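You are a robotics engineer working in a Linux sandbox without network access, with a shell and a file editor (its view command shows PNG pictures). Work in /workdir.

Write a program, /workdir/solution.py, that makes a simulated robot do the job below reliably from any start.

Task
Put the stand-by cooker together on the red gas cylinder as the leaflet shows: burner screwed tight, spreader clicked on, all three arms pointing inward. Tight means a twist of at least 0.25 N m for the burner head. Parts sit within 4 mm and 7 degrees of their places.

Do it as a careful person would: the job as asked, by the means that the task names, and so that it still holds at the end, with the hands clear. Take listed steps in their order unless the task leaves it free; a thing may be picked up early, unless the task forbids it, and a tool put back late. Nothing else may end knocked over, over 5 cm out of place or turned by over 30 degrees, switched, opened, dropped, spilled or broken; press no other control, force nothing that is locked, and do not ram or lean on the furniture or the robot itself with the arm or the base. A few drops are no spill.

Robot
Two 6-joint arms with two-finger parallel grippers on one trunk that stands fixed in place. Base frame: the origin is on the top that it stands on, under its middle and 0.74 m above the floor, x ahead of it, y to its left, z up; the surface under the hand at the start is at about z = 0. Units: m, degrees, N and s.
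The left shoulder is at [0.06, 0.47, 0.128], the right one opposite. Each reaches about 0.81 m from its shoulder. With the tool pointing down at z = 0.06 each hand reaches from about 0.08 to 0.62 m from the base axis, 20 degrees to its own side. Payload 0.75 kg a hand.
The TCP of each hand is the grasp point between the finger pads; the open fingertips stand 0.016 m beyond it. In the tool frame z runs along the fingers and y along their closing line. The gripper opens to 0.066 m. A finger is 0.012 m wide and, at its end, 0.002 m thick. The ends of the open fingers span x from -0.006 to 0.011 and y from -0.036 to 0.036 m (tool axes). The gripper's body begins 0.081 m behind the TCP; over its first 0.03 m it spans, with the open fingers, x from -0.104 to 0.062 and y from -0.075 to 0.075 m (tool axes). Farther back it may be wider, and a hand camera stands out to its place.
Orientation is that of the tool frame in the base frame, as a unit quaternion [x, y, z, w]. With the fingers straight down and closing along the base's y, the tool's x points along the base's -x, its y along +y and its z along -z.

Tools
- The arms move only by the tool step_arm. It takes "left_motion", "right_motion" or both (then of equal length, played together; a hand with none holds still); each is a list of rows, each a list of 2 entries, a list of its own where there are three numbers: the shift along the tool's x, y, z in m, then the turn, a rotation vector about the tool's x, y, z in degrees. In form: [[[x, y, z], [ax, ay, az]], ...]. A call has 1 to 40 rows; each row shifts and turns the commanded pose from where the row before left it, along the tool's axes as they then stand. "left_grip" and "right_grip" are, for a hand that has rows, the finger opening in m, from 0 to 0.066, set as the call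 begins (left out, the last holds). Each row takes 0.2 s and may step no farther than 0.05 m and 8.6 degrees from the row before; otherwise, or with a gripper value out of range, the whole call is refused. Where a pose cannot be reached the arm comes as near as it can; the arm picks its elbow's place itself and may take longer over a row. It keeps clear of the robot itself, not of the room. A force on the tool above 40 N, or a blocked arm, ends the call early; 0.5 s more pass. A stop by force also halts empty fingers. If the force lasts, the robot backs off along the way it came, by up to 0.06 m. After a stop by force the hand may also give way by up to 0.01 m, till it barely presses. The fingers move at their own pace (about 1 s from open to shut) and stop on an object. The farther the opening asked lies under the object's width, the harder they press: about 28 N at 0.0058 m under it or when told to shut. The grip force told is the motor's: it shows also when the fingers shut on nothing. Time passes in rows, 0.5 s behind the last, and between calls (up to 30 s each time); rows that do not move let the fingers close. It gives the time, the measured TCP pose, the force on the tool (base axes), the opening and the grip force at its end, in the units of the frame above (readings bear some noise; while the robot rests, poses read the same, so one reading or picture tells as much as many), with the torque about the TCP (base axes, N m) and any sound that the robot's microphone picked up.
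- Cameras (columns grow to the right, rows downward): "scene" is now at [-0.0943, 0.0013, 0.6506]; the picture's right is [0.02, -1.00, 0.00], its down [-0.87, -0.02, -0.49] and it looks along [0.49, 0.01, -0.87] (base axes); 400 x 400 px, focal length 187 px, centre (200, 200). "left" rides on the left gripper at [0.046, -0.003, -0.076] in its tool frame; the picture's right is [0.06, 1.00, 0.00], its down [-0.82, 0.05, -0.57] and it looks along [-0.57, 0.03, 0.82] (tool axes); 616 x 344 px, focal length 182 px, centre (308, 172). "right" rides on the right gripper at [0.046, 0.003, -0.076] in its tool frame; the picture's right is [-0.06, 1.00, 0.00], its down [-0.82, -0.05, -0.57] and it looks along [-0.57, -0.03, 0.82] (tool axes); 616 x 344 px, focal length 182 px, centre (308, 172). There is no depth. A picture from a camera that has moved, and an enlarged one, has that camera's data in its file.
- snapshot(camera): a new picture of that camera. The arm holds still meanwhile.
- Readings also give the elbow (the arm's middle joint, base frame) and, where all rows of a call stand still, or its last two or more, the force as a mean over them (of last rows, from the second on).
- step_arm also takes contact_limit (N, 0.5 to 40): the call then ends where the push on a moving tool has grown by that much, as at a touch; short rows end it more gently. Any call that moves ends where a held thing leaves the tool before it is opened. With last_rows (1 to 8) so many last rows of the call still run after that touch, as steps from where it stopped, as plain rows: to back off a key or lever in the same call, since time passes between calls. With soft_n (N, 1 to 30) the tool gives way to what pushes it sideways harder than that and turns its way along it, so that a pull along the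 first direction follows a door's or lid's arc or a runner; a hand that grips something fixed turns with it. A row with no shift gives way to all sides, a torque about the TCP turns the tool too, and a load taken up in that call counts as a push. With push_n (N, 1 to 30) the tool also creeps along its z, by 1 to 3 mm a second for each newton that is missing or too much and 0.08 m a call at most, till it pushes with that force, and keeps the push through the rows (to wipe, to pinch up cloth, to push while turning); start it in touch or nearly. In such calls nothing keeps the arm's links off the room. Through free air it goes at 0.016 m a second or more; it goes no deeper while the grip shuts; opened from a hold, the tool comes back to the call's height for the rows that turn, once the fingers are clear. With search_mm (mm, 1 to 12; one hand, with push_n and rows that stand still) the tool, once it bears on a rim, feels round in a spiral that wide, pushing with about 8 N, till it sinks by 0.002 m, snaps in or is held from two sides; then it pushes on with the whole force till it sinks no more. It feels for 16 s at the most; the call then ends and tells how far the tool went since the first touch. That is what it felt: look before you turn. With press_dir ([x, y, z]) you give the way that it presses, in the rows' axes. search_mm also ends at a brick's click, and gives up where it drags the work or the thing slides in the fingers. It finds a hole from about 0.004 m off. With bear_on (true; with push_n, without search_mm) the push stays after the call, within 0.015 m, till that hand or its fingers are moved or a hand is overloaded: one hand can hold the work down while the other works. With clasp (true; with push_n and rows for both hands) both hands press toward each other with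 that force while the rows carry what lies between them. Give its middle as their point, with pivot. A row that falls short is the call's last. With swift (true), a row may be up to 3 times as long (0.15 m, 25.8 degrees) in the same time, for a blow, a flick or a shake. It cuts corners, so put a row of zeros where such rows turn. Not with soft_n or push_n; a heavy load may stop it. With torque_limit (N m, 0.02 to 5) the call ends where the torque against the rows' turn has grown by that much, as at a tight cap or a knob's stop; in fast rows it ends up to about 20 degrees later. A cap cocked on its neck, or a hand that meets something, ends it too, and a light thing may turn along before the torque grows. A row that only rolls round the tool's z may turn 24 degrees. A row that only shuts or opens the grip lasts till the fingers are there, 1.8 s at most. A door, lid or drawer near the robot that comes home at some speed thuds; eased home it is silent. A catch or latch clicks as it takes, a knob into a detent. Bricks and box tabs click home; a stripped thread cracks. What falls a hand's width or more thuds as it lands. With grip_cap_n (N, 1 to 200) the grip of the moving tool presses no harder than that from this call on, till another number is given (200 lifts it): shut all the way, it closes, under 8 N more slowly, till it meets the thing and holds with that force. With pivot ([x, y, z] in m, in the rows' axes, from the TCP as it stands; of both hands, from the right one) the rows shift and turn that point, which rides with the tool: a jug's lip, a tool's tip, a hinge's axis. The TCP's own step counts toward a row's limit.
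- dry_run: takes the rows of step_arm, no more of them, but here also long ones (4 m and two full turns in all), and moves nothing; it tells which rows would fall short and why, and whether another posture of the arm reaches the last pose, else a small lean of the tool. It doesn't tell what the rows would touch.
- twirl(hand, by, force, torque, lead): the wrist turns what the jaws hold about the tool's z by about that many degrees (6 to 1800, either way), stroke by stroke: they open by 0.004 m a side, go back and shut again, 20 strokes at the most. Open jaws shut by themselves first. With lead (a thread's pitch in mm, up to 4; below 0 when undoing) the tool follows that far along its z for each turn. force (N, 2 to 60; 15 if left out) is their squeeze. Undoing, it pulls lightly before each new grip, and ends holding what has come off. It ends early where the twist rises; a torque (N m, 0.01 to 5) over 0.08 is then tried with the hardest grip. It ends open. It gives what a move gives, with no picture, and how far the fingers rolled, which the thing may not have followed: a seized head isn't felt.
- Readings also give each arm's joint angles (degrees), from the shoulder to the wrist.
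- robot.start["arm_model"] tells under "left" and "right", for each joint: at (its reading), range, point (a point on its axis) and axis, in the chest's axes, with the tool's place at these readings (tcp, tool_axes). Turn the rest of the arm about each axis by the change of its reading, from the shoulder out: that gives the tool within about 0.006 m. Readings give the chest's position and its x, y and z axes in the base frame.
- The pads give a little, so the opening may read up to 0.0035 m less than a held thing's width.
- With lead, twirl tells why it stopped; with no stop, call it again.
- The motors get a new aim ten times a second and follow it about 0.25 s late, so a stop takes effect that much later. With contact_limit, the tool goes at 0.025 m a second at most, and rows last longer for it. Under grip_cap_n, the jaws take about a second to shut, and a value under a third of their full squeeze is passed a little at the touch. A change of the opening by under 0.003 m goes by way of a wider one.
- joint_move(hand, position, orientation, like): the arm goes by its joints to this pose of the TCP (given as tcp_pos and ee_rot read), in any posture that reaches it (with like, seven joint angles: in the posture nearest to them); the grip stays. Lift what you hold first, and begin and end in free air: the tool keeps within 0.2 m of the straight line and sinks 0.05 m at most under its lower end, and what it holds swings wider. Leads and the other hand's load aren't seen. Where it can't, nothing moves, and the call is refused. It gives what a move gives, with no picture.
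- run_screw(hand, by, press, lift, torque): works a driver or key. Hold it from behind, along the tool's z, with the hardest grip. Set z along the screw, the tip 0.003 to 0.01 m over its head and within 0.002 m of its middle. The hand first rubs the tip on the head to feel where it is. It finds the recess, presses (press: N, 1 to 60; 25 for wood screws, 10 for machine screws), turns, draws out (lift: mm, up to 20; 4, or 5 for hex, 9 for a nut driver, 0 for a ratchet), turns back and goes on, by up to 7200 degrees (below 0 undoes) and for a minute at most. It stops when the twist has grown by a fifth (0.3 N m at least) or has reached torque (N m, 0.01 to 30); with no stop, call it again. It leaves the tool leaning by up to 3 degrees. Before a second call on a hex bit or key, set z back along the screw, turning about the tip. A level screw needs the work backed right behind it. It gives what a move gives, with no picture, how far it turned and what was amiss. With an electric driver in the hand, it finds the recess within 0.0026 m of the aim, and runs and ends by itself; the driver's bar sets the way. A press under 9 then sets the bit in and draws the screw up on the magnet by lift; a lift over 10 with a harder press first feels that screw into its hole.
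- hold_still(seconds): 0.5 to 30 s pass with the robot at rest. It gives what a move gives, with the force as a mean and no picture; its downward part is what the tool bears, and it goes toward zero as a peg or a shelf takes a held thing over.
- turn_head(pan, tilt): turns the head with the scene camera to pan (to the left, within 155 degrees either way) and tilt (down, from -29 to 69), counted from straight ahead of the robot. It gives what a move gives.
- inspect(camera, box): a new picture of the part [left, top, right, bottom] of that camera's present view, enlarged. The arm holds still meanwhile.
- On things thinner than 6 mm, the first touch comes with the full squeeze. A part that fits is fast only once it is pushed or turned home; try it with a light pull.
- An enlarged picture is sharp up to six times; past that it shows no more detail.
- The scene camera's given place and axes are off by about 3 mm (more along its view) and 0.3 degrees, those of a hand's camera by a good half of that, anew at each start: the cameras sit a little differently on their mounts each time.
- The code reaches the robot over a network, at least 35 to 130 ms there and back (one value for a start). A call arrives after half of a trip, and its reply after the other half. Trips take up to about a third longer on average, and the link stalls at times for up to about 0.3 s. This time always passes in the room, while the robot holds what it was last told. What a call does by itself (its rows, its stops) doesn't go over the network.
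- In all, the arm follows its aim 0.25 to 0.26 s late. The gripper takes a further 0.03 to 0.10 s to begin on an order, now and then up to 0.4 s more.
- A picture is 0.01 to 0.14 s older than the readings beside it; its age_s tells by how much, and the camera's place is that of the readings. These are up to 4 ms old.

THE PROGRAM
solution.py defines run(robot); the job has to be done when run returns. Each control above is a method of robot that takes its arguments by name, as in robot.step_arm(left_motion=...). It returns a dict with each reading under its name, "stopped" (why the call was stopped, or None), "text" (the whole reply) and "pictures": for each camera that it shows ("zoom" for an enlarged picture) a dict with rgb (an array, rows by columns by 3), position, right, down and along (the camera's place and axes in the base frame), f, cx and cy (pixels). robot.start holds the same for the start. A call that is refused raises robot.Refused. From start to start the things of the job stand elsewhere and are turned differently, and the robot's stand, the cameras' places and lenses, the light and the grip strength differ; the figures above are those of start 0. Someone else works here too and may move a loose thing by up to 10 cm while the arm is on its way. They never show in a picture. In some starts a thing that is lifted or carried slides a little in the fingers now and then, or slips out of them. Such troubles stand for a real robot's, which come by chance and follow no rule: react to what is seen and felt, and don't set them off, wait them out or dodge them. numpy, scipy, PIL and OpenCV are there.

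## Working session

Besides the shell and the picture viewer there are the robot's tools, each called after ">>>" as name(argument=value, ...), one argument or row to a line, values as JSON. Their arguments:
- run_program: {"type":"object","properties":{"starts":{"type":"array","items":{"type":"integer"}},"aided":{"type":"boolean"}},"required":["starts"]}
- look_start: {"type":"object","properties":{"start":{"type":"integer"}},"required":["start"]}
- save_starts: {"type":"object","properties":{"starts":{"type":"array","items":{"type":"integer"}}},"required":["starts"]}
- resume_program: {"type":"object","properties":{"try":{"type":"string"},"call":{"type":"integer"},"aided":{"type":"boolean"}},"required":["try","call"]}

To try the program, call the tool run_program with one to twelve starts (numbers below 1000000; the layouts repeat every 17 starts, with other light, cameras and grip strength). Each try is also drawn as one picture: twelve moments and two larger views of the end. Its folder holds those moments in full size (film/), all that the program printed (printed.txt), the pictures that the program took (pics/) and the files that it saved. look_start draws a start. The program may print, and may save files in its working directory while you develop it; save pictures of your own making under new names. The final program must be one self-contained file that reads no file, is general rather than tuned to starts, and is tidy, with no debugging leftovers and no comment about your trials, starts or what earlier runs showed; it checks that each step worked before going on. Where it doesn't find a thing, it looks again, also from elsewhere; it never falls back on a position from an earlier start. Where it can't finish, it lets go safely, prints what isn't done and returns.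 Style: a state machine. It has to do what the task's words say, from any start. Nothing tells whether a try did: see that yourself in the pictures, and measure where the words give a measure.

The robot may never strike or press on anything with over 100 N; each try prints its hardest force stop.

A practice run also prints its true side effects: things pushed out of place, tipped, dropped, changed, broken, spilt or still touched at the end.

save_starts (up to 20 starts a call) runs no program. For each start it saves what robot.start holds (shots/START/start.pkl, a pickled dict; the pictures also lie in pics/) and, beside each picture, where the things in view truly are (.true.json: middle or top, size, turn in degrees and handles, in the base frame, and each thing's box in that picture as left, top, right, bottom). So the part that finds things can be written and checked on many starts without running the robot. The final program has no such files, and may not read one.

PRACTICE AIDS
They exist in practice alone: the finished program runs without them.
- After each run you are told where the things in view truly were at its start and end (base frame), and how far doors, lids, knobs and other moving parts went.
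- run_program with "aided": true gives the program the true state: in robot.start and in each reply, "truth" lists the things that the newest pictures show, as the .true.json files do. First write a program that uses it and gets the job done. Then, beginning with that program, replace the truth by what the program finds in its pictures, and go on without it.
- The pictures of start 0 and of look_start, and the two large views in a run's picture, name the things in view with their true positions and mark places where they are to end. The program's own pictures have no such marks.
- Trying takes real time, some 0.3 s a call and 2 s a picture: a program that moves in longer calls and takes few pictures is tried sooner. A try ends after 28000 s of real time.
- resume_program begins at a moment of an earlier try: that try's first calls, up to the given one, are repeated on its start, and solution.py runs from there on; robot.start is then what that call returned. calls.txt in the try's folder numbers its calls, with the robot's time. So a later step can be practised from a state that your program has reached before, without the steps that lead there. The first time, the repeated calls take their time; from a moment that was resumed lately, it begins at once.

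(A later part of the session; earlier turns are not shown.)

```bash
cd /workdir/dev; cat p60_hand.py p70_plan.py
```

```text
# ---------------------------------------------------------------------------- the hands

class Setback(Exception):
    """A step did not go as it should; remedy names the state that deals with it."""

    remedy = 'recover'


def zoom_box(pixels, size, margin=6):
    """The part of a picture, of the picture's proportions, that takes in these pixels."""
    low, high = np.clip(pixels.min(0) - margin, 0, size), np.clip(pixels.max(0) + margin, 0, size)
    span = size * np.clip(((high - low) / size).max(), 1 / 6, 1)
    corner = np.clip((low + high - span) / 2, 0, size - span)
    return [int(round(v)) for v in (*corner, *(corner + span))]


class HeadCamera:
    """The camera on the pole."""

    def __init__(self, robot):
        self.robot, self.body, self.whole = robot, Body(Shape(), np.eye(4)), None

    def face(self, pan, tilt):
        self.robot.turn_head(pan=pan, tilt=tilt)
        self.body.place(np.eye(4))
        picture = self.robot.snapshot(camera='scene')['pictures']['scene']
        self.whole = View(picture, self.body, camera_pose(picture))

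    def correct(self, thing):
        """Shifts the camera along its view, with a thing that it has found, till that stands on the table."""
        along = self.whole.camera[:3, 2]
        change = pose(-along * thing.T[2, 3] / along[2])
        self.body.place(change @ self.body.T)
        thing.place(change @ thing.T)

    def view(self, points):
        box = zoom_box(self.whole.project(points), self.whole.size)
        picture = self.robot.inspect(camera='scene', box=box)['pictures']['zoom']
        return View(picture, self.body, camera_pose(picture))


class Hand:
    """One arm with its gripper and camera.  Poses are true ones; joint angles are as they are read."""

    TRIM_DOUBT = np.array([1.5, 1.0, 1.0, 2.5, 2.0, 3.5, 1.0, 1.0, 2.0, 8.0, 8.0, 1.5])
    PARK = np.array([5.0, -37, 102, 0, 114, 5])
    STRETCHED = 24  # the least bend of the elbow
    STUCK = 0.06  # a joint isn't asked to move by fewer degrees
    LAGS = np.array([[-0.1, -1.7, -0.75, -0.25, -0.3, -0.2], [0.2, -0.4, 0.3, 0.25, 0.3, 0.2]])  # aim less reading, going down and up
    LAG_DOUBT = np.array([0.3, 1.0, 0.7, 0.5, 0.5, 0.4])

    def __init__(self, robot, name):
        self.robot, self.name, self.reply = robot, name, robot.start
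        self.linkage = Linkage(robot.start['arm_model'][name], robot.start['chest position'])
        self.trim = np.zeros(12)  # joint offsets (degrees), shifts of tool and base (mm)
        self.lags = self.LAGS.copy()
        self.aim, self.adrift, self.parked, self.snapped = self.reading, True, False, False
        self.picture = robot.start['pictures'][name]
        self.mount = self.read_mount = inv(self.reading) @ camera_pose(self.picture)
        self.body = Body(None, self.pose)

    def value(self, key):
        return self.reply[f'{self.name}_{key}']

    @property
    def reading(self):
        return pose(self.value('tcp_pos'), Rotation.from_quat(self.value('ee_rot')).as_rotvec())

    @property
    def joints(self):
        return self.linkage.inverse(self.reading)

    @property
    def pose(self):
        return self.pose_at(self.joints)

    @property
    def twist(self):
        """The torque with which the wrist turns what it holds."""
        return -np.dot(self.value('moment'), self.pose[:3, 2])

    def pose_at(self, q, trim=None):
        trim = self.trim if trim is None else trim
        return pose(trim[9:] * MM) @ self.linkage.forward(q + trim[:6]) @ pose(trim[6:9] * MM)

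    def joints_for(self, T):
        return self.linkage.inverse(pose(-self.trim[9:] * MM) @ T @ pose(-self.trim[6:9] * MM)) - self.trim[:6]

    def joints_near(self, T):
        """Joint angles for a tool pose; if that lies too far out, the tool leans about its TCP till it is in reach."""
        axis = unit(np.cross(T[:3, 2], T[:3, 3] - self.linkage.shoulder))
        q = self.joints_for(np.array([about(T[:3, 3], pose(rotvec=axis * a * DEG)) @ T for a in np.arange(0, 25, 0.5)]))
        return q[np.argmax(np.minimum(q[:, 2], self.STRETCHED))]

    def balls_at(self, q, balls):
        """Where the forearm and some balls that ride on the tool are, for rows of joint angles."""
        elbow, wrist, T = self.linkage.links(q + self.trim[:6])
        riders = (balls[:, :3] + self.trim[6:9] * MM) @ np.swapaxes(T[..., :3, :3], -1, -2) + T[..., None, :3, 3]
        forearm = wrist[..., None, :] + np.linspace(0.12, 1, 7)[:, None] * (elbow - wrist)[..., None, :]
        centres = np.concatenate([riders, forearm], -2) + self.trim[9:] * MM
        radii = np.broadcast_to(np.r_[balls[:, 3], np.full(7, 0.036)][:, None], centres.shape[:-1] + (1,))
        return np.concatenate([centres, radii], -1)

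    # ---- seeing

    def view(self, points=None):
        """A new picture, enlarged round the points if some are given."""
        if points is None:
            picture = self.robot.snapshot(camera=self.name)['pictures'][self.name]
        else:
            whole = View(self.picture, self.body, self.mount)
            box = zoom_box(whole.project(points), whole.size)
            picture = self.robot.inspect(camera=self.name, box=box)['pictures']['zoom']
        self.body.shape = make_fingers(self.value('width'))
        return View(picture, self.body, self.mount)

    def calibrate(self, looks, body):
        """Learns how the hand truly stands from (view, joint angles) pairs that show a body and the open fingers.

        Gives the worst miss (mm) that remains."""
        fingers = Body(self.body.shape, np.eye(4), (2, 0.1))
        for view, _ in looks:
            view.carrier, view.mount = Body(None, np.eye(4)), self.read_mount
        fit([(view, fingers) for view, _ in looks], spreads=(3, 2, 1.5, 1, 0.5, 0.3))
        self.mount = inv(fingers.T) @ self.read_mount
        fixes, centre, self.trim = [], apply(body.T, body.shape.middle), 0 * self.trim

        def misses(trim, pairs):
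            errors = [self.pose_at(q, trim) @ inv(T) for q, T in pairs]
            return np.ravel([np.r_[(apply(E, centre) - centre) / MM, rotvec(E) / DEG / 0.3] for E in errors])

        def solve(pairs):
            trim = least_squares(lambda t: np.r_[t / self.TRIM_DOUBT, misses(t, pairs)], self.trim).x
            return np.abs(misses(trim, pairs)).max(), trim

        for view, q in looks:
            view.carrier, view.mount = Body(fingers.shape, self.pose_at(q), (10, 4)), self.mount
            if orient(view, body, [view.carrier]) > 0.45:
                fixes.append((q, view.carrier.T))
                self.trim = solve(fixes)[1]
        miss, trim = solve(fixes) if len(fixes) > 2 else (np.inf, 0 * self.trim)
        if miss > 3 and len(fixes) > 3:
            miss, trim = min(map(solve, itertools.combinations(fixes, 3)), key=lambda result: result[0])
        self.trim = trim
        self.body.T = self.pose
        return miss

    # ---- moving

    def call(self, control, **arguments):
        self.reply = getattr(self.robot, control)(**arguments)
        self.body.T = self.pose
        self.snapped |= bool(re.search('heard.*(snap|click)', self.reply['text']))
        return self.reply['stopped']

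    def play(self, aims, grip=None, **options):
        """Commands these poses, a row each; tells why the arm stopped early, if it did."""
        rows = []
        for T in aims:
            count = int(max(np.array(gap(self.aim, T)) / (0.048, 8.4))) + 1
            for k in range(count):
                D = inv(self.aim) @ between(self.aim, T, 1 / (count - k))
                step, swing = D[:3, 3].round(4), (rotvec(D) / DEG).round(2)  # the robot takes no finer steps
                rows.append([step.tolist(), swing.tolist()])
                self.aim = self.aim @ pose(step, swing * DEG)
        if grip is not None:
            options[f'{self.name}_grip'] = grip
        for first in range(0, len(rows), 40):
            stopped = self.call('step_arm', **{f'{self.name}_motion': rows[first:first + 40]}, **options)
            if stopped or 'push_n' in options:
                self.aim, self.adrift = self.led(self.joints) if stopped else self.reading, True
                return stopped
        return None

    def rest(self, rows=3, **options):
        return self.play([self.aim] * rows, **options)

    def grip(self, width):
        self.rest(1, grip=width)
        return self.value('width')

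    def resync(self):
        """Sets the commanded pose outright, as it isn't known exactly after a touch."""
        self.call('joint_move', hand=self.name, position=self.aim[:3, 3].tolist(), like=list(self.value('joint angles')),
                  orientation=Rotation.from_matrix(self.aim[:3, :3]).as_quat().tolist())
        self.adrift = False

    def load(self, q):
        """By how much each joint's lag is to be scaled: the shoulder's grows with the reach."""
        reach = np.linalg.norm((self.linkage.links(q)[1] - self.linkage.shoulder)[:2])
        return np.array([1, max(reach / 0.4, 0.3), 1, 1, 1, 1])

    def led(self, q, way=0):
        """The aim that takes the joints to some angles, each coming down (-1), up (1) or from either side."""
        return self.linkage.forward(q + self.load(q) * (self.lags.mean(0) + way * (self.lags[1] - self.lags[0]) / 2))

    def glide(self, route, stride, pause=1, learn=False, **options):
        """Moves evenly along joint waypoints, leading each joint by the lag that its friction causes."""
        before = self.joints
        route = np.array([before, *route])
        fine = np.vstack([before, *(np.linspace(a, b, 21)[1:] for a, b in zip(route, route[1:]))])
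        tools = self.linkage.forward(fine)
        turned = Rotation.from_matrix(np.swapaxes(tools[:-1, :3, :3], 1, 2) @ tools[1:, :3, :3]).magnitude() / DEG
        shifted = np.linalg.norm(np.diff(tools[:, :3, 3], axis=0), axis=1)
        effort = np.r_[0, np.cumsum(np.maximum(shifted / stride, turned / 7.0) + 1e-9)]
        count = int(np.ceil(effort[-1])) + 1
        paces = np.cumsum(np.r_[0.5, np.ones(count - 2), 0.5]) * effort[-1] / (count - 1)
        aims, stuck, way = [], before, np.zeros(6)
        for q in np.array([np.interp(paces, effort, column) for column in fine.T]).T:
            moves = np.abs(q - stuck) > self.STUCK
            way, stuck = np.where(moves, np.sign(q - stuck), way), np.where(moves, q, stuck)
            aims.append(self.led(q, way))
        self.parked = False
        stopped = self.play(aims + aims[-1:] * pause, **options)
        if learn and not stopped:
            after, goal = self.joints, route[-1]
            for j in np.nonzero(way)[0]:
                side, moved = int(way[j] > 0), abs(after[j] - before[j]) > 0.05
                change = goal[j] - after[j] if moved else way[j] * np.clip(abs(goal[j] - after[j]), 0.12, 0.4)
                self.lags[side, j] += 0.5 * change
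            self.lags = np.clip(self.lags, self.LAGS - self.LAG_DOUBT, self.LAGS + self.LAG_DOUBT)
        return stopped

    def follow(self, route, stride=0.035, pause=3, **options):
        stopped = self.glide(route, stride, pause, learn=True, **options)
        if stopped:
            raise Setback(f'the {self.name} hand was stopped: {stopped}')

    def trace(self, poses):
        """Joint waypoints through some poses, as far as the joints' limits allow."""
        q = np.unwrap([self.joints, *map(self.joints_near, poses)], period=360, axis=0)[1:]
        return np.clip(q, *(self.linkage.limits + [3, -3]).T)

    def straight(self, T):
        return self.trace([between(self.pose, T, share) for share in (0.25, 0.5, 0.75, 1)])

    def line(self, T, stride=0.008):
        self.follow(self.straight(T), stride)
        if gap(self.pose, T)[0] > 0.014:
            raise Setback(f'the {self.name} hand is held up')

    def slopes(self, point):
        """How far a degree of each joint moves a point of the tool."""
        q = self.joints
        return (self.pose_at(q + 0.1 * np.eye(6)) - self.pose_at(q))[:, :3] @ np.r_[point, 1] / 0.1

    def centre(self, point, target, within, tries=6):
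        """Brings a point of the tool over a target, mostly by the joints that stick the least."""
        for _ in range(tries):
            miss = target - apply(self.pose, point)
            level = abs(miss[2]) < 1.5 * MM
            if level and np.linalg.norm(miss[:2]) < within:
                return
            ease, axes = ([1, 0, 0.1, 0.8, 1.5, 0], 2) if level else ([1, 0.5, 0.1, 0.8, 1.5, 0], 3)
            change = ease * (np.linalg.pinv(self.slopes(point).T[:axes] * ease, 0.02) @ miss[:axes])
            self.follow([self.joints + change], 0.004, pause=2)

    def dip(self, point, depth):
        """Lowers a point of the tool by the shoulder alone, so that no other joint breaks loose."""
        first = self.linkage.inverse(self.aim)
        last = first.copy()
        last[1] = self.joints[1] - depth / self.slopes(point)[1, 2] + self.lags[1, 1] * self.load(first)[1]
        stopped = self.play(self.linkage.forward(np.vstack([np.linspace(first, last, 6)[1:], last, last])))
        if stopped:
            raise Setback(f'the {self.name} hand was stopped: {stopped}')


# ---------------------------------------------------------------------------- finding a way

class Room:
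    """What a hand has to keep clear of: bodies, and a floor that stands for all low things."""

    FAR, FLOOR = 0.05, 0.045

    def __init__(self, bodies, floor=FLOOR):
        self.floor = floor
        self.blocks = [(body.world @ T, *sizes) for body in bodies for T, *sizes in body.shape.blocks]

    def clearance(self, balls):
        """The least distance to anything, for each set of balls."""
        flat = balls.reshape(-1, 4)
        least = np.minimum(flat[:, 2] - self.floor, self.FAR + flat[:, 3])
        x, y = np.ascontiguousarray(flat[:, :2].T)
        for T, half, r, wall in self.blocks:
            reach = np.abs(T[:2, :3]) @ (half + [r, r, 0]) + self.FAR + 0.036
            near = np.nonzero((np.abs(x - T[0, 3]) < reach[0]) & (np.abs(y - T[1, 3]) < reach[1]))[0]
            a, b, c = (np.abs(apply(inv(T), flat[near, :3])) - half).T
            side = np.hypot(np.maximum(a, 0), np.maximum(b, 0)) + np.minimum(np.maximum(a, b), 0) - r
            side = np.maximum(side, -side - wall)
            distance = np.hypot(np.maximum(side, 0), np.maximum(c, 0)) + np.minimum(np.maximum(side, c), 0)
            least[near] = np.minimum(least[near], distance)
        return (least - flat[:, 3]).reshape(balls.shape[:-1]).min(-1)


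def strain(q):
    """How ill a posture suits fine work: 0 for a good one, infinite past the joints' limits."""
    shoulder, elbow, roll, pitch, spin = (q[..., j] for j in range(1, 6))
    excess = [(65 - elbow) / 18, (pitch - 112) / 8, (35 - pitch) / 10, (np.abs(roll) - 65) / 25, (np.abs(spin) - 150) / 15]
    allowed = ((elbow > Hand.STRETCHED) & (elbow < 150) & (shoulder > -75) & (shoulder < 85) & (pitch > 12) & (pitch < 123)
               & (np.abs(roll) < 125) & (np.abs(spin) < 171))
    return np.where(allowed, (np.maximum(excess, 0) ** 2).sum(0), np.inf)


def crowding(clearance, wanted=0.016):
    """The cost of working so near to other things."""
    return np.where(clearance > 2.5 * MM, (np.maximum(wanted - clearance, 0) / 0.006) ** 2, np.inf)


def stooping(balls):
    """The cost of bringing more than the fingers down among the low things, for each set of balls."""
    height = np.where(balls[..., 3] > 0, balls[..., 2] - balls[..., 3], np.inf).min(-1)
    return np.minimum(crowding(height - Room.FLOOR), 30 + crowding(height - 0.008))


def find_route(start, goal, clearance, margin=0.02):
    """Joint waypoints from start to goal that keep a margin, or as much of it as the ends allow."""
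    weights = np.array([8, 8, 6, 3, 3, 1.5]) * MM  # about how far a degree moves the hand

    def length(a, b):
        return np.linalg.norm((a - b) * weights, axis=-1)

    ends = clearance(np.array([start, goal]))

    def free(a, b):
        q = np.linspace(a, b, int(length(a, b) / 0.015) + 2)
        needed = np.minimum(np.minimum(ends[0] + 0.15 * length(q, start), ends[1] + 0.15 * length(q, goal)) - 3 * MM, margin)
        return (clearance(q) >= needed).all()

    if free(start, goal):
        return [goal]
    dice = np.random.default_rng(0)
    for spread in (0.5, 1.0, 1.5, 2.0):
        shares = np.clip(dice.uniform(-0.3, 1.3, (160, 1)), 0, 1)
        vias = start + shares * (goal - start) + spread * (dice.normal(size=(160, 6)) * [8, 10, 12, 8, 12, 10] - [0, 14, 0, 0, 0, 0])
        vias = vias[np.isfinite(strain(vias))]
        vias = vias[clearance(vias) > margin]
        firsts = [v for v in vias[np.argsort(length(vias, start))[:40]] if free(start, v)]
        lasts = [v for v in vias[np.argsort(length(vias, goal))[:40]] if free(v, goal)]
        pairs = sorted(itertools.product(firsts, lasts), key=lambda p: length(start, p[0]) + length(*p) + length(p[1], goal))
        for a, b in pairs[:60]:
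            if free(a, b):
                return [a, b, goal]
    raise Setback('no free way was found')


def looking(point, distance, yaw, lean):
    """A tool pose whose camera has a point at this distance, in the clear beyond the fingertips."""
    return pose(point) @ downward(yaw, lean) @ shift(0.24 * distance - 0.046, 0, 0.076 - distance)
```

```bash
cd /workdir/dev; cat p80_scene.py
```

```text
# ---------------------------------------------------------------------------- the things of the job

RELAY = 25  # the cost of laying a part down on its way, to take it anew


def spun(T, step, span=360):
    return [turn('z', a) @ T for a in range(0, span, step)]


def around(reach, step, rise=0.0):
    """Shifts across the table, and up and down by a rise."""
    return grid((reach, step), (reach, step), (rise, 2 * step))


class Thing(Body):
    """Something to be found.

    rests are the poses in which it may stand or lie at the origin; sway (degrees) and heave (mm) tell how
    far it may seem to be off them.  It is sought in steps of step over the region (middle, half sides),
    where so many tries are fitted; the likeness sure will do if there is no better one, and one that is
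    higher by lead ends the search."""

    name, make, rests, sway, heave, step = '', None, [np.eye(4)], (0.3, 0.3, 3), 0, 0.005
    region, tries, sure, lead = ((0.35, 0.08), (0.34, 0.45)), 9, 0.5, 0.0
    strayed = False  # whether it has been lost from a hand or from its place

    def __init__(self, T=np.eye(4), parent=None):
        super().__init__(type(self).make(), T, parent=parent)
        self.known = False

    @property
    def located(self):
        """Whether it is known where this is, or what it sits on; a thing in a hand doesn't count."""
        return getattr(self.chain[-1], 'known', False)

    @property
    def in_the_way(self):
        """Whether to keep clear of it: a big thing that has been lost may well be about where it was."""
        return self.located or isinstance(self.chain[-1], (Cylinder, Holder)) and self.chain[-1].strayed

    @property
    def resting(self):
        """The pose to be expected, without the lean and height that a hand's errors lend it."""
        top = apply(self.T, [0, 0, 0.14])
        return shift(*top[:2]) @ turn('z', heading(self.T[:3, 0]))

    @property
    def stances(self):
        """The poses that a close look has to try."""
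        return [self.resting]

    def rests_near(self, T):
        """Its rests, with their middles over that of a pose."""
        middle = self.shape.middle
        return [pose((apply(T, middle) - apply(R, middle)) * [1, 1, 0]) @ R for R in self.rests]

    def credit(self, view, T):
        """How well a view agrees with a pose in what the outline doesn't tell."""
        return 1.0


class Leaflet(Thing):
    name, make, sway, step, region = 'leaflet', make_leaflet, (0.2, 0.3, 2), 0.01, ((0.54, 0.08), (0.17, 0.3))
    sure = 0.58
    rests = [turn('z', a) for a in range(-15, 16, 3)]


class Tray(Thing):
    name, make, sway, step, region = 'tray', make_tray, (0.2, 0.2, 2), 0.008, ((0.39, 0.53), (0.15, 0.2))
    rests = [turn('z', a) for a in range(-12, 13, 3)]


class Cylinder(Thing):
    name, make, heave, sure = 'cylinder', make_cylinder, 4, 0.54

    @property
    def rests(self):
        return spun(turn('z', heading(self.T[:3, 0]) - 60), 5, 120)


class Socket(Thing):
    name, make, sure = 'socket', make_socket, 0.56


class Holder(Thing):
    name, make, rests, sure = 'arm holder', make_holder, spun(np.eye(4), 8), 0.58


class Part(Thing):
    """Something to be mounted.

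    grasps are (cost, tool pose) pairs, which may be turned by any of spins; those that cost RELAY or
    more serve only to lay it elsewhere.  The fingers come opened to opening, read within widths when they hold, and
    let go by opening to parting.
    entry, release and seat are the heights of its foot over the cylinder's bottom where it meets what
    takes it, where it is let go and where it ends; play (mm, degrees) is how loosely it sits there."""

    spins, lifts, step, lead = spun(np.eye(4), 10), (0.06,), 0.004, 0.1
    grasps, opening, widths, parting = [], 0.066, (0, 0), 0.066
    entry, release, seat, play = 0, 0, 0, (0.3, 0.5)
    tall = 0.0  # how much farther than usual it reaches up between the fingers
    slide = 0.012  # how far it can slide in the fingers
    aside = 0.0  # how far it has to be held aside for the cylinder to be seen
    crown = 0.0  # the height of the top on which it can be pressed home
    pressed = False  # whether that has been tried since it was set on

    @property
    def stances(self):
        return [self.T, *self.rests_near(self.T)]

    @property
    def poised(self):
        """Its pose; if it sits loosely on something, the upright one in the middle of its play."""
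        if self.parent is None:
            return self.T
        return self.parent.world @ pose(self.T[:3, 3]) @ turn('z', heading(self.T[:3, 0]))

    def settled(self, T):
        """The rest that it falls into when it is let go at a pose."""
        rests = np.concatenate(np.array(self.rests_near(T))[:, None] @ np.array(self.spins))
        return rests[np.argmax((rests[:, :3, :3] * T[:3, :3]).sum((1, 2)))]

    def backed(self, tools, share=1.0):
        """Tool poses drawn back along the fingers till these are clear of the part, or by a share of that."""
        tools, way = tools.copy(), tools[..., :3, 2]
        tools[..., :3, 3] -= share * way * (0.05 + self.tall * way[..., 2:] ** 4)
        return tools


class Shield(Part):
    name, make, sway, sure = 'wind shield', make_shield, (1, 1, 0), 0.48
    grasps = [((lean / 20) ** 2, shift(-0.055, 0, 0.028) @ downward(90, lean) @ shift(z=-0.008)) for lean in range(-30, 31, 10)]
    opening, widths, parting, aside = 0.026, (0.0008, 0.006), 0.018, 0.09
    entry, release, seat, play = 0.178, 0.160, 0.158, ((1, 1, 0.3), 0.5)


class Head(Part):
    name, make, sway, sure, tries = 'burner head', make_head, (5, 5, 0), 0.47, 24
    rests = [shift(z=0.002), shift(z=0.063) @ turn('y', 180)]
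    rests += [T for tilt in (66, 78, 90) for T in spun(shift(z=0.025) @ turn('y', tilt) @ shift(z=-0.037), 12)]
    rests += [turn('z', a) @ shift(z=0.001) @ turn('y', 165) @ shift(z=-0.063) @ turn('z', a) for a in range(0, 360, 30)]
    widths, pitch = (0.046, 0.054), 0.0015
    entry, release, seat, play = 0.178, 0.167, 0.160, ((0.3, 0.3, 1.5), 0.5)

    @staticmethod
    def grasp(lean):
        return shift(z=0.047) @ downward(0, lean) @ shift(z=-0.005)

    @property
    def grasps(self):
        grasps = [(((lean - 15) / 25) ** 2 if abs(lean) < 75 else RELAY, self.grasp(lean)) for lean in range(-110, 111, 10)]
        return grasps + [(RELAY, self.grasp(135)), (2 * RELAY, self.grasp(165))]

    def credit(self, view, T):
        """Seen from the side and near enough, its band shows ribs."""
        eye = apply(inv(T), view.camera[:3, 3]) - 0.047 * UP
        if abs(unit(eye)[2]) > 0.55 or view.f * MM < 0.8 * np.linalg.norm(eye):
            return 1.0
        phi, z = np.meshgrid(heading(eye) * DEG + np.arange(-20, 21) / 26, np.arange(40, 55))
        light = sample(view.rgb, view.project(apply(T, np.stack([26 * np.cos(phi), 26 * np.sin(phi), z], -1) * MM))).mean(-1)
        along, across = (np.median(np.abs(np.diff(light, axis=axis))) for axis in (0, 1))
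        return np.interp((across - along) / (light.mean() + 20), (0.01, 0.08), (0.65, 1.25))


class Spreader(Part):
    name, make, sway, sure, step = 'flame spreader', make_spreader, (8, 8, 0), 0.55, 0.003
    rests = [shift(z=0.004), shift(z=0.014) @ turn('y', 180)]
    grasps = [((lean / 20) ** 2, shift(z=0.009) @ downward(0, lean) @ shift(-0.002, 0, -0.0115 - abs(lean) * 0.08 * MM))
              for lean in range(-30, 31, 10)]
    # Upside down: by a corner of the fingertips, to be turned over; from above, to be moved to where that can be done.
    grasps += [(cost, shift(z=0.0086) @ downward(0, lean) @ shift(x * MM, 0, -0.0165))
               for cost, lean, x in ((RELAY, 135, 2.2), (3 * RELAY, 180, -2.8))]
    opening, widths, parting = 0.058, (0.034, 0.046), 0.056
    entry, release, seat, crown = 0.2235, 0.2165, 0.2165, 0.0116

    def credit(self, view, T):
        """Only its underside has a dark hole in the middle."""
        under = apply(inv(T), view.camera[:3, 3])[2] < 0
        face = apply(T, grid((0.012, MM), (0.012, MM), (0, 1)) + self.crown * UP * (not under))
        light = cv2.GaussianBlur(sample(view.rgb, view.project(face)).mean(-1).reshape(25, 25), (0, 0), 1.2) + 5
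        holed = (light / cv2.morphologyEx(light, cv2.MORPH_CLOSE, np.ones((13, 13))))[7:-7, 7:-7].min() < 0.65
        return 1.0 if holed == under else 0.6


class Arm(Part):
    name, make, sway, sure = 'pot support arm', make_arm, (1.5, 1.5, 3), 0.55
    rests = [T for side in (-90, 90) for T in spun(shift(z=0.004) @ turn('x', side) @ shift(z=-0.07), 8)]
    spins, lifts, tall, slide = [np.eye(4)], (0.012, 0.03, 0.06), 0.028, 0.045
    # By its flat sides; by its edges, clear of its bar; by the fingertips if it lies.  The camera keeps its foot in sight.
    grasps = [((height - 60) / 12 + (lean / 45) ** 2, shift(z=height * MM) @ downward(0, lean))
              for height in (60, 66, 72) for lean in (0, 10, 20, 30, 40)]
    grasps += [(cost, shift(z=height * MM) @ downward(yaw, lean) @ shift(7 * MM)) for yaw in (-90, 90) for cost, height, lean in
               ((1.6, 71, 35), (1.9, 70, 42), (2.0, 76, 42), (2.3, 70, 50), (3.2, 77, 50), (3.6, 70, 57))]
    grasps += [(4, shift(z=0.054) @ downward(yaw, lean) @ shift(z=-0.013)) for yaw in (-90, 90) for lean in (58, 64, 70)]
    grasps += [(RELAY, shift(z=height * MM) @ downward(yaw, lean) @ shift(z=-0.013)) for yaw in (-90, 90)
               for height in (40, 62, 84) for lean in (-115, -90, -65, 65, 90, 115)]
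    opening, widths, parting = 0.021, (0.005, 0.0115), 0.017
    entry, release, seat, play, crown = 0.158, 0.137, 0.128, (0.4, 1), 0.115


SOCKETS = [turn('z', 120 * k) @ shift(0.075) @ turn('z', 180) for k in range(3)]
SLOTS = [shift(0, y, 0.015) @ turn('y', 1) for y in (-0.055, 0, 0.055)]


class Turned(Setback):
    """A part lies otherwise than it seemed from afar."""

    remedy = 'choose'


class Laid(Setback):
    """A part had to be laid down on its way."""

    remedy = 'survey'


class Lost(Setback):
    """A thing is not where it was."""

    def __init__(self, thing):
        super().__init__(f'the {thing.name} is not where it was')
        self.thing = thing


class Scene:
    """Where the things are, and the looks that tell."""

    TILES = [np.array(list(itertools.product((0.03, 0.62), ys, (0, 0.05)))) for ys in ((0.04, 0.5), (-0.33, 0.14))]

    def __init__(self):
        self.stand = Body(make_stand(), np.eye(4))
        self.leaflet, self.tray, self.cylinder, self.holder = Leaflet(), Tray(), Cylinder(), Holder()
        self.shield, self.head, self.spreader = Shield(), Head(), Spreader()
        self.arms = [Arm(parent=self.holder).expect(T, Arm.play) for T in SLOTS]
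        self.sockets = [Socket(T, self.cylinder) for T in SOCKETS]
        self.parts = [self.shield, self.head, self.spreader, *self.arms]
        self.things = [self.leaflet, self.cylinder, self.holder, *self.parts, *self.sockets, self.tray]
        self.mounted, self.tight, self.clicked = [], False, False

    @property
    def held(self):
        return [thing for thing in self.things if thing.parent not in (None, *self.things)]

    def arm_at(self, base, T):
        return next((arm for arm in self.arms if arm.parent is base and np.linalg.norm((arm.T - T)[:2, 3]) < 0.02), None)

    def socket_at(self, place):
        return min(self.sockets, key=lambda socket: gap(socket.T, place))

    def place_of(self, part):
        """The place on the cylinder that a part has."""
        return self.socket_at(part.T).T if part in self.arms else np.eye(4)

    def lose(self, thing):
        """Notes that it is no longer known where a thing is."""
        thing.place(thing.world, None)
        thing.known, thing.strayed = False, True
        self.mounted = [part for part in self.mounted if part is not thing]

    def family(self, thing):
        """A thing and what sits on it."""
        return [other for other in self.things if thing in other.chain]

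    def others(self, thing=None):
        """The known things that are neither this one, nor on it, nor in a hand."""
        return [other for other in self.things if thing not in other.chain and other.located]

    def room(self, without=None, floor=Room.FLOOR):
        return Room([self.stand, *(thing for thing in self.things if thing.in_the_way and without not in thing.chain)], floor)

    def cast(self, view, without=()):
        """The bodies that may hide something in a view."""
        return [view.carrier, *(thing for thing in self.others() + self.held if thing not in without)]

    def whole(self, thing, members=None):
        """The shape of a thing together with what sits on it, or of some of these, in the thing's frame."""
        shape = Shape(thing.shape.hue)
        for member in members or self.family(thing):
            shape.add(member.shape, inv(thing.world) @ member.world)
        return shape

    def spot(self, thing, camera, views):
        """Seeks a thing where it last was, then all over the table in some views; tells whether it is found."""
        shape, others, room = self.whole(thing), [camera.body, *self.others(thing)], self.room(thing, floor=-1)
        doubt, found = ((4, 4, thing.heave), thing.sway), []

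        def free(places):
            return room.clearance((np.pad(places[:, :2], ((0, 0), (0, 2))) + [0, 0, 0.015, 0])[:, None]) > 0.012

        def matches(view, poses, shifts, step, count=6):
            results = sweep(view, shape, poses, shifts, step, doubt, others, count, level=True)
            return [(likeness * thing.credit(view, guess.T) * min(1.0, view.bared(guess, others) / 0.6), guess)
                    for likeness, guess in results if free(apply(guess.T, [shape.middle]))[0]]

        def guesses():
            if thing.known:
                yield thing.world
            (x, y), (a, b) = thing.region
            places, doubtful = grid((a, thing.step), (b, thing.step), (0, 1)) + [x, y, 0], []
            for view in views:
                results = matches(view, thing.rests, places[free(places)], thing.step, thing.tries)
                middles = np.array([apply(guess.T, shape.middle) for _, guess in results])
                chosen = leaders([likeness - 0.5 * thing.sure for likeness, _ in results] or [0], middles, 0.02, thing.tries // 3)
                yield from (results[k][1].T for k in chosen[:2])
                doubtful += [results[k][1].T for k in chosen[2:]]
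            yield from doubtful

        for T in guesses():
            view = camera.view(margin(apply(T, shape.corners), 0.015))
            found += matches(view, thing.rests_near(T), around(0.02, thing.step / 2), thing.step / 2)
            if best(found)[0] > thing.sure + thing.lead:
                break
        likeness, guess = best(found)
        if likeness > thing.sure:
            thing.place(guess.T, None)
            thing.known = True
        return likeness > thing.sure

    def recall(self, part, camera):
        """Seeks a strayed part in the holder and on the cylinder; tells whether it is found."""
        berths = [(self.cylinder, np.eye(4))]
        if part in self.arms:
            berths = [(self.holder, T @ shift(z=-part.seat)) for T in SLOTS] + [(self.cylinder, T) for T in SOCKETS]
        for base, place in berths:
            if base.known and not self.arm_at(base, place):
                part.place(base.world @ place @ shift(z=part.seat), base)
                view = camera.view(margin(apply(part.world, part.shape.corners), 0.02))
                if self.fathom(view, part, place) > part.sure:
                    return True
        self.lose(part)
        return False

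    def sight(self, hand, thing, reach=0.02):
        """Finds a thing again with a hand's camera, near where it was."""
        view = hand.view(margin(apply(thing.world, thing.shape.corners), reach))
        results = sweep(view, self.whole(thing), thing.stances, around(reach, 0.002, 0.008), 0.002,
                        (3, thing.sway), self.cast(view, self.family(thing)), 8)
        likeness, guess = best((likeness * thing.credit(view, guess.T) - min(angle(guess.T[:3, 2], thing.T[:3, 2]), 25) / 600, guess)
                               for likeness, guess in results)
        if likeness < 0.45:
            raise Lost(thing)
        thing.place(guess.T)
        if thing is self.cylinder:
            self.swivel(view)

    def swivel(self, view):
        """Finds out from its sockets whether the cylinder has been turned."""
        cylinder, riders = self.cylinder, self.sockets + [arm for arm in self.arms if arm.parent is self.cylinder]
        shape, others = self.whole(cylinder, riders), self.cast(view, riders)
        poses = [cylinder.T @ turn('z', a) for a in range(-24, 25)]
        likeness, guess = best(sweep(view, shape, poses, around(MM, MM), 1.5 * MM, (0.7, (0.1, 0.1, 1)), others, 3))
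        if likeness > max(Socket.sure, view.match(Body(shape, cylinder.T), others) + 0.15):
            cylinder.place(guess.T)

    def refine(self, views, doubts, spreads=(1.2, 0.8, 0.5, 0.3)):
        """Fits things, with what sits on them, to views from one place; gives each one's best match."""
        members = [member for thing in doubts for member in self.family(thing)]
        others = self.cast(views[0])
        for thing, doubt in doubts.items():
            thing.expect(thing.T, doubt)
        fit([(view, member) for view in views for member in members], others, spreads, trust=0.15)
        for thing in doubts:
            thing.expect(thing.T)
        return {member: max(view.match(member, others, 25) for view in views) for member in members}

    def seek(self, view, thing, frame, doubt, *searches):
        """Finds a thing that may have shifted, and gives its likeness.

        Each search (poses, shifts, wariness) tries a frame on the thing at some poses and shifts.
        A new pose has to fit better than the old one; the more wary, the better for each mm and degree."""
        shape, others = Shape(thing.shape.hue).add(thing.shape, inv(frame)), self.cast(view, self.family(thing))
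        stayed = Body(shape, thing.world @ frame, doubt)
        fit([(view, stayed)], others, (1, 0.7, 0.5, 0.3), trust=0.15)
        options = [(view.likeness(stayed, others), 0.0, stayed)]
        for poses, shifts, wariness in searches:
            options += [(likeness, 0.08 + wariness * np.dot(gap(stayed.T, body.T), (1 / MM, 1)), body)
                        for likeness, body in sweep(view, shape, poses, shifts, MM, doubt, others, 4)]
        likeness, _, found = max(options, key=lambda option: option[0] - option[1])
        thing.place(found.T @ inv(frame))
        return likeness

    def gauge(self, view, part, grasp):
        """Finds how a part sits in the fingers, where it may have swung, and slid down or, less likely, across."""
        tool = part.world @ grasp
        across = unit(np.cross(tool[:3, 1], UP))
        down = np.cross(tool[:3, 1], across)
        slides, shifts = ((grid((reach, MM), (part.slide / 2 + 0.004, MM)) + [0, part.slide / 2 - 0.004]) @ [across, down]
                          for reach in (0, 0.008))
        poses = [tool @ turn('y', a) for a in range(-24, 25, 2)]
        return self.seek(view, part, grasp, ((1.5, 0.4, 1.5), (0.7, 2, 0.7)), (poses, slides, 0.001), (poses, shifts, 0.005))

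    def fathom(self, view, part, place):
        """Finds how deep a part sits in its place."""
        depth = (part.entry - part.seat) / 2
        middle = part.parent.world @ place @ shift(z=part.seat + depth)
        return self.seek(view, part, np.eye(4), (1, 1), ([middle], grid((0.002, MM), (0.002, MM), (depth + 0.002, MM)), 0))

    def pinpoint(self, view, socket):
        """Shifts the cylinder till a socket fits best; its rim's inner and outer edges are easily mixed up."""
        home, before = socket.T, socket.world
        self.seek(view, socket, np.eye(4), (0.7, 0.2), ([before], around(0.004, MM), 0))
        self.cylinder.place(pose((socket.world - before)[:3, 3]) @ self.cylinder.T)
        socket.expect(home)

    def hoisted(self, view, height):
        """Whether the holder has come up with an arm that was raised by some height."""
        holder, start = self.holder, self.holder.T
        shifts = grid((0.004, MM), (0.004, MM), (height / 2, MM))
        likeness = self.seek(view, holder, np.eye(4), (1.5, 1.5), ([shift(z=height / 2) @ start], shifts, 0))
        rise = holder.T[2, 3] - start[2, 3]
        holder.place(start)
        return likeness > 0.5 and rise > 6 * MM

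    def sheathed(self, view, arm):
        """Whether an arm's foot is hidden, as it is inside a socket."""
        eye = apply(inv(arm.world), view.camera[:3, 3])
        pixels = view.project(apply(arm.world, unit(eye * [1, 1, 0]) * 3 * MM + np.outer([2, 3, 4, 5], UP) * MM))
        return not view.holds(pixels).all() or sample(view.tint(GREY_HUE), pixels).mean() < 0.5

    def seated(self, part, loose):
        """Whether a part on the cylinder sits as it should, or, if it may be loose, as it should when just let go."""
        off = inv(self.place_of(part)) @ part.T
        highest = (part.release if loose and part is self.head else part.seat) + 4.5 * MM
        upright = np.linalg.norm(off[:2, 3]) < 3 * MM and angle(off[:3, 2], UP) < 6
        return upright and off[2, 3] < highest and (part is not self.spreader or self.clicked)

    def mount(self, part):
        part.expect(self.place_of(part) @ shift(z=part.T[2, 3] if part is self.head else part.seat), part.play)
        if part not in self.mounted:
            self.mounted.append(part)


def margin(points, width):
    """Points that take in some others with a margin."""
    return np.vstack([points[::5] + width * way for way in (*np.eye(3), *-np.eye(3))])


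def best(results):
    return max(results, key=lambda result: result[0], default=(0.0, None))
```

```bash
cd /workdir/dev; cat p90_moves.py
```

```text
# ---------------------------------------------------------------------------- choosing grasps and postures

Move = namedtuple('Move', 'hand part spin grasp place')  # with no place, the part is to be laid down
HOVER = 0.025  # how far over its place a carried part halts


class Planner:
    """Chooses the hand, grasp and posture for each step."""

    def __init__(self, scene, hands):
        self.scene, self.hands = scene, hands
        self.shunned = []  # tool poses at which something went wrong

    def cost(self, hand, tools, weights, room, width, slack=0.0):
        """The cost of passing through some tool poses, for many choices of each."""
        q = hand.joints_for(np.stack(tools, -3))
        cost = (strain(q) * weights).sum(-1)
        fine = np.isfinite(cost)
        if fine.any():
            balls = hand.balls_at(q[fine], hand_balls(width))
            cost[fine] += np.maximum(crowding(room.clearance(balls) + slack), stooping(balls)).max(-1)
        for bad in self.shunned:
            away, across = tools[0][..., :2, 3] - bad[:2, 3], np.cross(tools[0][..., :3, 1], bad[:3, 1])
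            cost += 2 * np.exp(-dot(away, away) / 0.06 ** 2 - dot(across, across) / 0.25)
        return cost

    def taking(self, hand, part, tools, room):
        stops = [tools, part.backed(tools, 0.5), part.backed(tools), shift(z=part.lifts[-1]) @ tools]
        return self.cost(hand, stops, [0.5, 0.1, 0.1, 0.2], room, part.opening)

    def placing(self, hand, part, tools, room, slack=0.0):
        """tools are the poses that would hold the part at the height of the cylinder's bottom."""
        entry, low, over = (shift(z=z) @ tools for z in (part.entry, part.release - MM, part.entry + HOVER))
        return self.cost(hand, [entry, low, over, part.backed(low)], [0.8, 0.2, 0.1, 0.1], room, part.parting, slack)

    def places(self, part):
        """Where on the cylinder a part may go."""
        if not isinstance(part, Arm):
            return np.array(part.spins)
        return np.array([T for T in SOCKETS if not self.scene.arm_at(self.scene.cylinder, T)])

    def moves(self, part, T):
        """(cost, move) pairs for mounting a part that stands or lies at T."""
        room, options = self.scene.room(part, floor=-0.01), []
        costs, grasps = (np.array(column) for column in zip(*part.grasps))
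        spins, places = np.array(part.spins), self.places(part)
        for hand in self.hands:
            takes = self.taking(hand, part, T @ spins @ grasps[:, None], room)
            puts = self.placing(hand, part, self.scene.cylinder.resting @ places @ grasps[:, None], room)
            for cost, grasp, take, put in zip(costs, grasps, takes, puts):
                move = Move(hand, part, spins[take.argmin()], grasp, places[put.argmin()])
                options.append((take.min() + max(cost, RELAY), move._replace(place=None)))
                if cost < RELAY:
                    options.append((take.min() + cost + put.min(), move))
        return options

    def move(self, part):
        return cheapest(self.moves(part, part.world), f'no hand can take the {part.name}')

    def onward(self, move):
        """The move with the best place for the part as it now sits in the hand, or with none."""
        if move.place is None:
            return move
        places = self.places(move.part)
        tools = self.scene.cylinder.resting @ places @ inv(move.part.T)
        costs = self.placing(move.hand, move.part, tools, self.scene.room(), slack=4 * MM)
        if isinstance(move.part, Arm):
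            costs += 1000 * np.array([gap(T, move.place)[0] for T in places])
        return move._replace(place=places[costs.argmin()] if np.isfinite(costs.min()) else None)

    def pressing(self, part):
        """The move whose grasp sets the shut fingertips on the top of a part that sits on the cylinder."""
        leans = np.repeat([0, 10, 20, 30], 24)
        grasps = np.array([shift(z=part.crown) @ downward(15 * k, lean) @ shift(-0.003, 0, -0.0165) for k, lean in enumerate(leans)])
        tools, room, place = part.poised @ grasps, self.scene.room(part), self.scene.place_of(part)
        options = [(cost, Move(hand, part, np.eye(4), grasp, place)) for hand in self.hands for cost, grasp in
                   zip(self.cost(hand, [tools, part.backed(tools)], [1, 0.1], room, 0.02, 6 * MM) + (leans / 15) ** 2, grasps)]
        return cheapest(options, f'no hand can press the {part.name} home')

    def lookout(self, move):
        """A posture near its place from which the held part leaves the cylinder in sight."""
        hand, part = move[:2]
        C, over = self.scene.cylinder.resting, shift(z=part.entry + HOVER) @ inv(part.T)
        last = hand.joints_for(C @ move.place @ over)
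        if not part.aside:
            return last
        tools = C @ np.array(part.spins) @ shift(part.aside) @ over
        q = hand.joints_for(tools)
        costs = self.cost(hand, [tools], [0.3], self.scene.room(), part.parting) + np.abs(q - last) @ [3, 3, 3, 1, 1, 0.3] / 50
        return cheapest(zip(costs, q), 'the cylinder cannot be seen past the part')

    def laying(self, hand, part):
        """The tool pose from which a held part comes to lie on the free table, the right way up and handy to take."""
        points = np.vstack([apply(part.T, part.shape.skin), [(0, 0, 0.02)]])
        places = [shift(0.2 + x, 0.05 + y, 0.002) for x, y in grid((0.08, 0.04), (0.2, 0.04))]
        places += [shift(0.2 + x, 0.13 + y, 0.03) for x, y in grid((0.08, 0.04), (0.16, 0.04))]  # for a hand that lies nearly level
        tools, costs = [], []
        for yaw, lean in itertools.product(range(0, 360, 30), range(-55, 76, 10)):
            R = downward(yaw, lean)
            R[:3, 3] = -apply(R @ part.T, part.shape.middle) * [1, 1, 0] - apply(R, points)[:, 2].min() * UP
            rest = part.settled(R @ part.T)
            topple = gap(rest, R @ part.T)[1]
            tools += [place @ R for place in places]
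            costs += [(topple / 12) ** 2 if topple < 65 and rest[2, 2] > -0.5 else 150.0] * len(places)
        tools, room = np.array(tools), self.scene.room(floor=-0.02)
        middles = tools @ part.T @ np.r_[part.shape.middle, 1]
        costs += middles[:, 2] / 0.003 + self.cost(hand, [tools, shift(z=0.06) @ tools], [0.5, 0.1], room, part.opening)
        costs += crowding(self.scene.room(floor=-1).clearance(middles[:, None] * [1, 1, 0, 0] + [0, 0, 0.01, 0]) - 0.04, 0.01)
        unlike = leaders(1 / (1 + costs), np.c_[middles[:, :2] / 0.2, tools[:, :3, 1]], 0.5, 30)
        sequels = [min(4 * RELAY, *(cost for cost, _ in self.moves(part, part.settled(tools[k] @ part.T)))) for k in unlike]
        return cheapest(zip(costs[unlike] + sequels, tools[unlike]), f'there is no room to lay the {part.name} down')

    def arm_move(self):
        """The first move of the cheapest way to fill the sockets; an arm may change hands by way of a socket."""
        scene, sample = self.scene, self.scene.arms[0]
        C = scene.cylinder.resting
        arms = [scene.arm_at(scene.cylinder, T) for T in SOCKETS]
        arms += [arm for arm in scene.arms if arm.located and arm not in arms]
        spots = [C @ T @ shift(z=sample.seat) for T in SOCKETS] + [arm.world for arm in arms[3:]]
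        fixed = [scene.stand] + [thing for thing in scene.others() if thing not in scene.arms]
        costs, grasps = (np.array(column) for column in zip(*(pair for pair in sample.grasps if pair[0] < RELAY)))
        queue, order = [(0.0, 0, frozenset(k for k, arm in enumerate(arms) if arm), None)], itertools.count(1)
        held = {k for k, arm in enumerate(arms) if arm and arm.parent is scene.holder}
        ends = {k for k in held if abs(arms[k].T[1, 3]) > 0.02}  # the holder, with no other arm in it, tends to cling to these
        reached = {}
        while queue and frozenset(range(3)) not in reached:
            so_far, _, taken, first = heapq.heappop(queue)
            if taken in reached:
                continue
            reached[taken] = (so_far - 1000 * sum(k < 3 for k in taken), first)
            for source, hand in itertools.product(taken, self.hands):
                room = Room(fixed + [Body(sample.shape, spots[k]) for k in taken - {source}], -0.003)
                take = costs + self.taking(hand, sample, spots[source] @ grasps, room)
                if taken & ends == taken & held == {source}:
                    take += 6
                for goal in set(range(3)) - taken if np.isfinite(take).any() else ():
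                    total = 4 + take + self.placing(hand, sample, C @ SOCKETS[goal] @ grasps, room)
                    move = first or Move(hand, arms[source], np.eye(4), grasps[total.argmin()], SOCKETS[goal])
                    if np.isfinite(total.min()):
                        heapq.heappush(queue, (so_far + total.min(), next(order), taken - {source} | {goal}, move))
        return cheapest(reached.values(), '') or self.move(arms[-1] or sample)

    def stroke(self):
        """The best way to turn the mounted head: a hand, a grasp, and the headings at which a stroke begins and ends."""
        head, options = self.scene.head, []
        axis, headings = pose(self.scene.cylinder.resting[:3, 3] + head.seat * UP), np.arange(540, -540, -10)
        spins = np.array([turn('z', a) for a in headings])
        for hand, lean in itertools.product(self.hands, (0, 8, 16, 24, 32)):
            grasp = head.grasp(lean)
            tools = axis @ spins @ grasp
            costs = 0.3 * self.cost(hand, [tools, shift(z=0.03) @ tools], [1, 0.01], self.scene.room(head), head.opening)
            q = hand.joints_for(tools)
            for first, count in itertools.product(range(36), range(6, 33, 2)):
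                run = slice(first, first + count + 1)
                if np.abs(np.diff(q[run], axis=0)).max() < 25:
                    options.append((costs[run].mean() + lean / 8 + 25 / count, (hand, grasp, headings[run][0], headings[run][-1])))
        return cheapest(options, 'no hand can turn the burner head')

    def views(self, hand, thing, point, distance):
        """Postures from which a hand's camera has a point in sight: (cost, joint angles, direction), the best first."""
        tools = np.array([looking(point, distance, yaw, lean) for yaw in range(0, 360, 15) for lean in (0, 15, 30, 45)])
        q, eyes = hand.joints_for(tools), (tools @ hand.mount)[:, :3, 3]
        sights = point + np.linspace(0.3, 0.9, 8)[:, None] * (eyes - point)[:, None]
        clear = np.minimum(self.scene.room().clearance(hand.balls_at(q, hand_balls(0.066))) - 0.035,
                           self.scene.room(thing).clearance(np.pad(sights, ((0, 0), (0, 0), (0, 1)))) - 0.01)
        costs = np.where(clear > 0, strain(q), np.inf)
        return [(costs[k], q[k], unit(eyes[k] - point)) for k in np.argsort(costs) if costs[k] < 5]


def cheapest(options, complaint):
    cost, choice = min(options, key=lambda option: option[0], default=(np.inf, None))
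    if not np.isfinite(cost):
        raise Setback(complaint)
    return choice
```

```bash
cd /workdir; for f in runs/03[0-9]_*/log.txt; do n=$(grep -c '^!!' $f); e=$(grep '^END' $f | cut -c1-60); if grep -qE 'no longer held|not seen in|moved in the fingers' $f || ! grep -q '^END \[\]' $f; then echo "$(dirname $f | cut -d/ -f2) n=$n $e :: $(grep -E '^!!' $f | cut -c4-90 | sed -e 's/Setback//' -e 's/pot support //' -e "s/('the /(/" | head -4 | tr '\n' ' ')"; fi; done | cut -c1-330; ls -d runs/03[0-9]_* | wc -l
```

```text
030_start205 n=4 END ['arm 3 in its socket'] {'arm 3 in its socket': 4} real= :: lift (arm slid in the fingers') lift (holder came up with the arm') lift (holder came up with the arm') lift (holder came up with the arm') 
030_start207 n=5 END ['burner head on the stud', 'burner head screwed tight', :: pick Lost(wind shield is not where it was') pick ("the left hand was stopped: stopped in row 4 (left hand): the force on the pick ("the left hand was stopped: stopped in row 6 (left hand): the force on the pick ("the left hand was stopped: stopped i
030_start208 n=4 END ['burner head on the stud', 'burner head screwed tight', :: choose ('no hand can take the burner head to its place') choose ('no hand can take the burner head to its place') choose ('no hand can take the burner head to its place') choose ('no hand can take the burner head to its place') 
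030_start216 n=4 END ['burner head on the stud', 'burner head screwed tight', :: choose ('no hand can take the burner head to its place') choose ('no hand can take the burner head to its place') pick Lost(burner head is not where it was') pick Lost(burner head is not where it was') 
031_start222 n=4 END ['flame spreader clicked on', 'arm 1 in its socket', 'ar :: click (flame spreader did not click') click (flame spreader did not click') click (flame spreader did not click') click (flame spreader did not click') 
031_start224 n=5 END ['burner head on the stud', 'burner head screwed tight', :: calibrate (right hand could not be calibrated') pick Lost(burner head is not where it was') pick (left hand is held up') pick Lost(burner head is not where it was') 
031_start229 n=4 END ['burner head screwed tight', 'flame spreader clicked on :: screw (right hand is held up') screw (right hand is held up') screw (right hand is held up') screw (right hand is held up') 
031_start230 n=4 END ['burner head screwed tight', 'flame spreader clicked on :: screw (left hand is held up') screw (left hand is held up') screw (left hand is held up') screw (left hand is held up') 
031_start232 n=6 END ['arm 3 in its socket'] {'arm 3 in its socket': 5} real= :: mate Lost(cylinder is not where it was') mate Lost(cylinder is not where it was') mate Lost(cylinder is not where it was') mate Lost(cylinder is not where it was') 
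031_start234 n=5 END ['arm 3 in its socket'] {'arm 2 in its socket': 1, 'arm  :: mate Lost(cylinder is not where it was') choose ('no hand can take an arm to a free socket') choose ('no hand can take an arm to a free socket') choose ('no hand can take an arm to a free socket') 
031_start235 n=5 END ['burner head screwed tight', 'flame spreader clicked on :: pick Lost(burner head is not where it was') screw (left hand is held up') screw (left hand is held up') screw (left hand is held up') 
032_start224 n=7 END ['burner head on the stud', 'burner head screwed tight', :: lift (left hand was stopped: stopped in row 12 (left hand): the held thing  search (burner head was not found') choose (burner head was not found') pick Turned(burner head lies otherwise than planned for') 
032_start238 n=5 END ['flame spreader clicked on', 'arm 1 in its socket', 'ar :: carry (left hand was stopped: stopped in row 11 (left hand): the held thing pick (fingers are held up beside the flame spreader') pick (fingers are held up beside the flame spreader') pick (left hand was stopped: stopped in row 5 (left hand): the fo
034_start224 n=10 END ['burner head on the stud', 'burner head screwed tight', :: survey Lost(cylinder is not where it was') lay Laid(burner head has to be taken anew') lift (left hand was stopped: stopped in row 11 (left hand): the held thing  lay Laid(burner head has to be taken anew') 
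035_start257 n=9 END ['arm 3 in its socket'] {'wind shield on the stud': 1, ' :: pick Lost(wind shield is not where it was') mate (arm would not go in') check Lost(arm is not where it was') search (arm was not found') 
035_start265 n=9 END ['arm 1 in its socket', 'arm 2 in its socket', 'arm 3 in :: pick Lost(wind shield is not where it was') pick (fingers did not get hold of the wind shield') lift (holder came up with the arm') lift (arm slid in the fingers') 
037_start284 n=6 END [] {'wind shield on the stud': 1, 'flame spreader clicke :: lift (wind shield is no longer held') carry (left hand was stopped: stopped in row 10 (left hand): the held thing lift (arm slid in the fingers') lift (arm slid in the fingers') 
84
```

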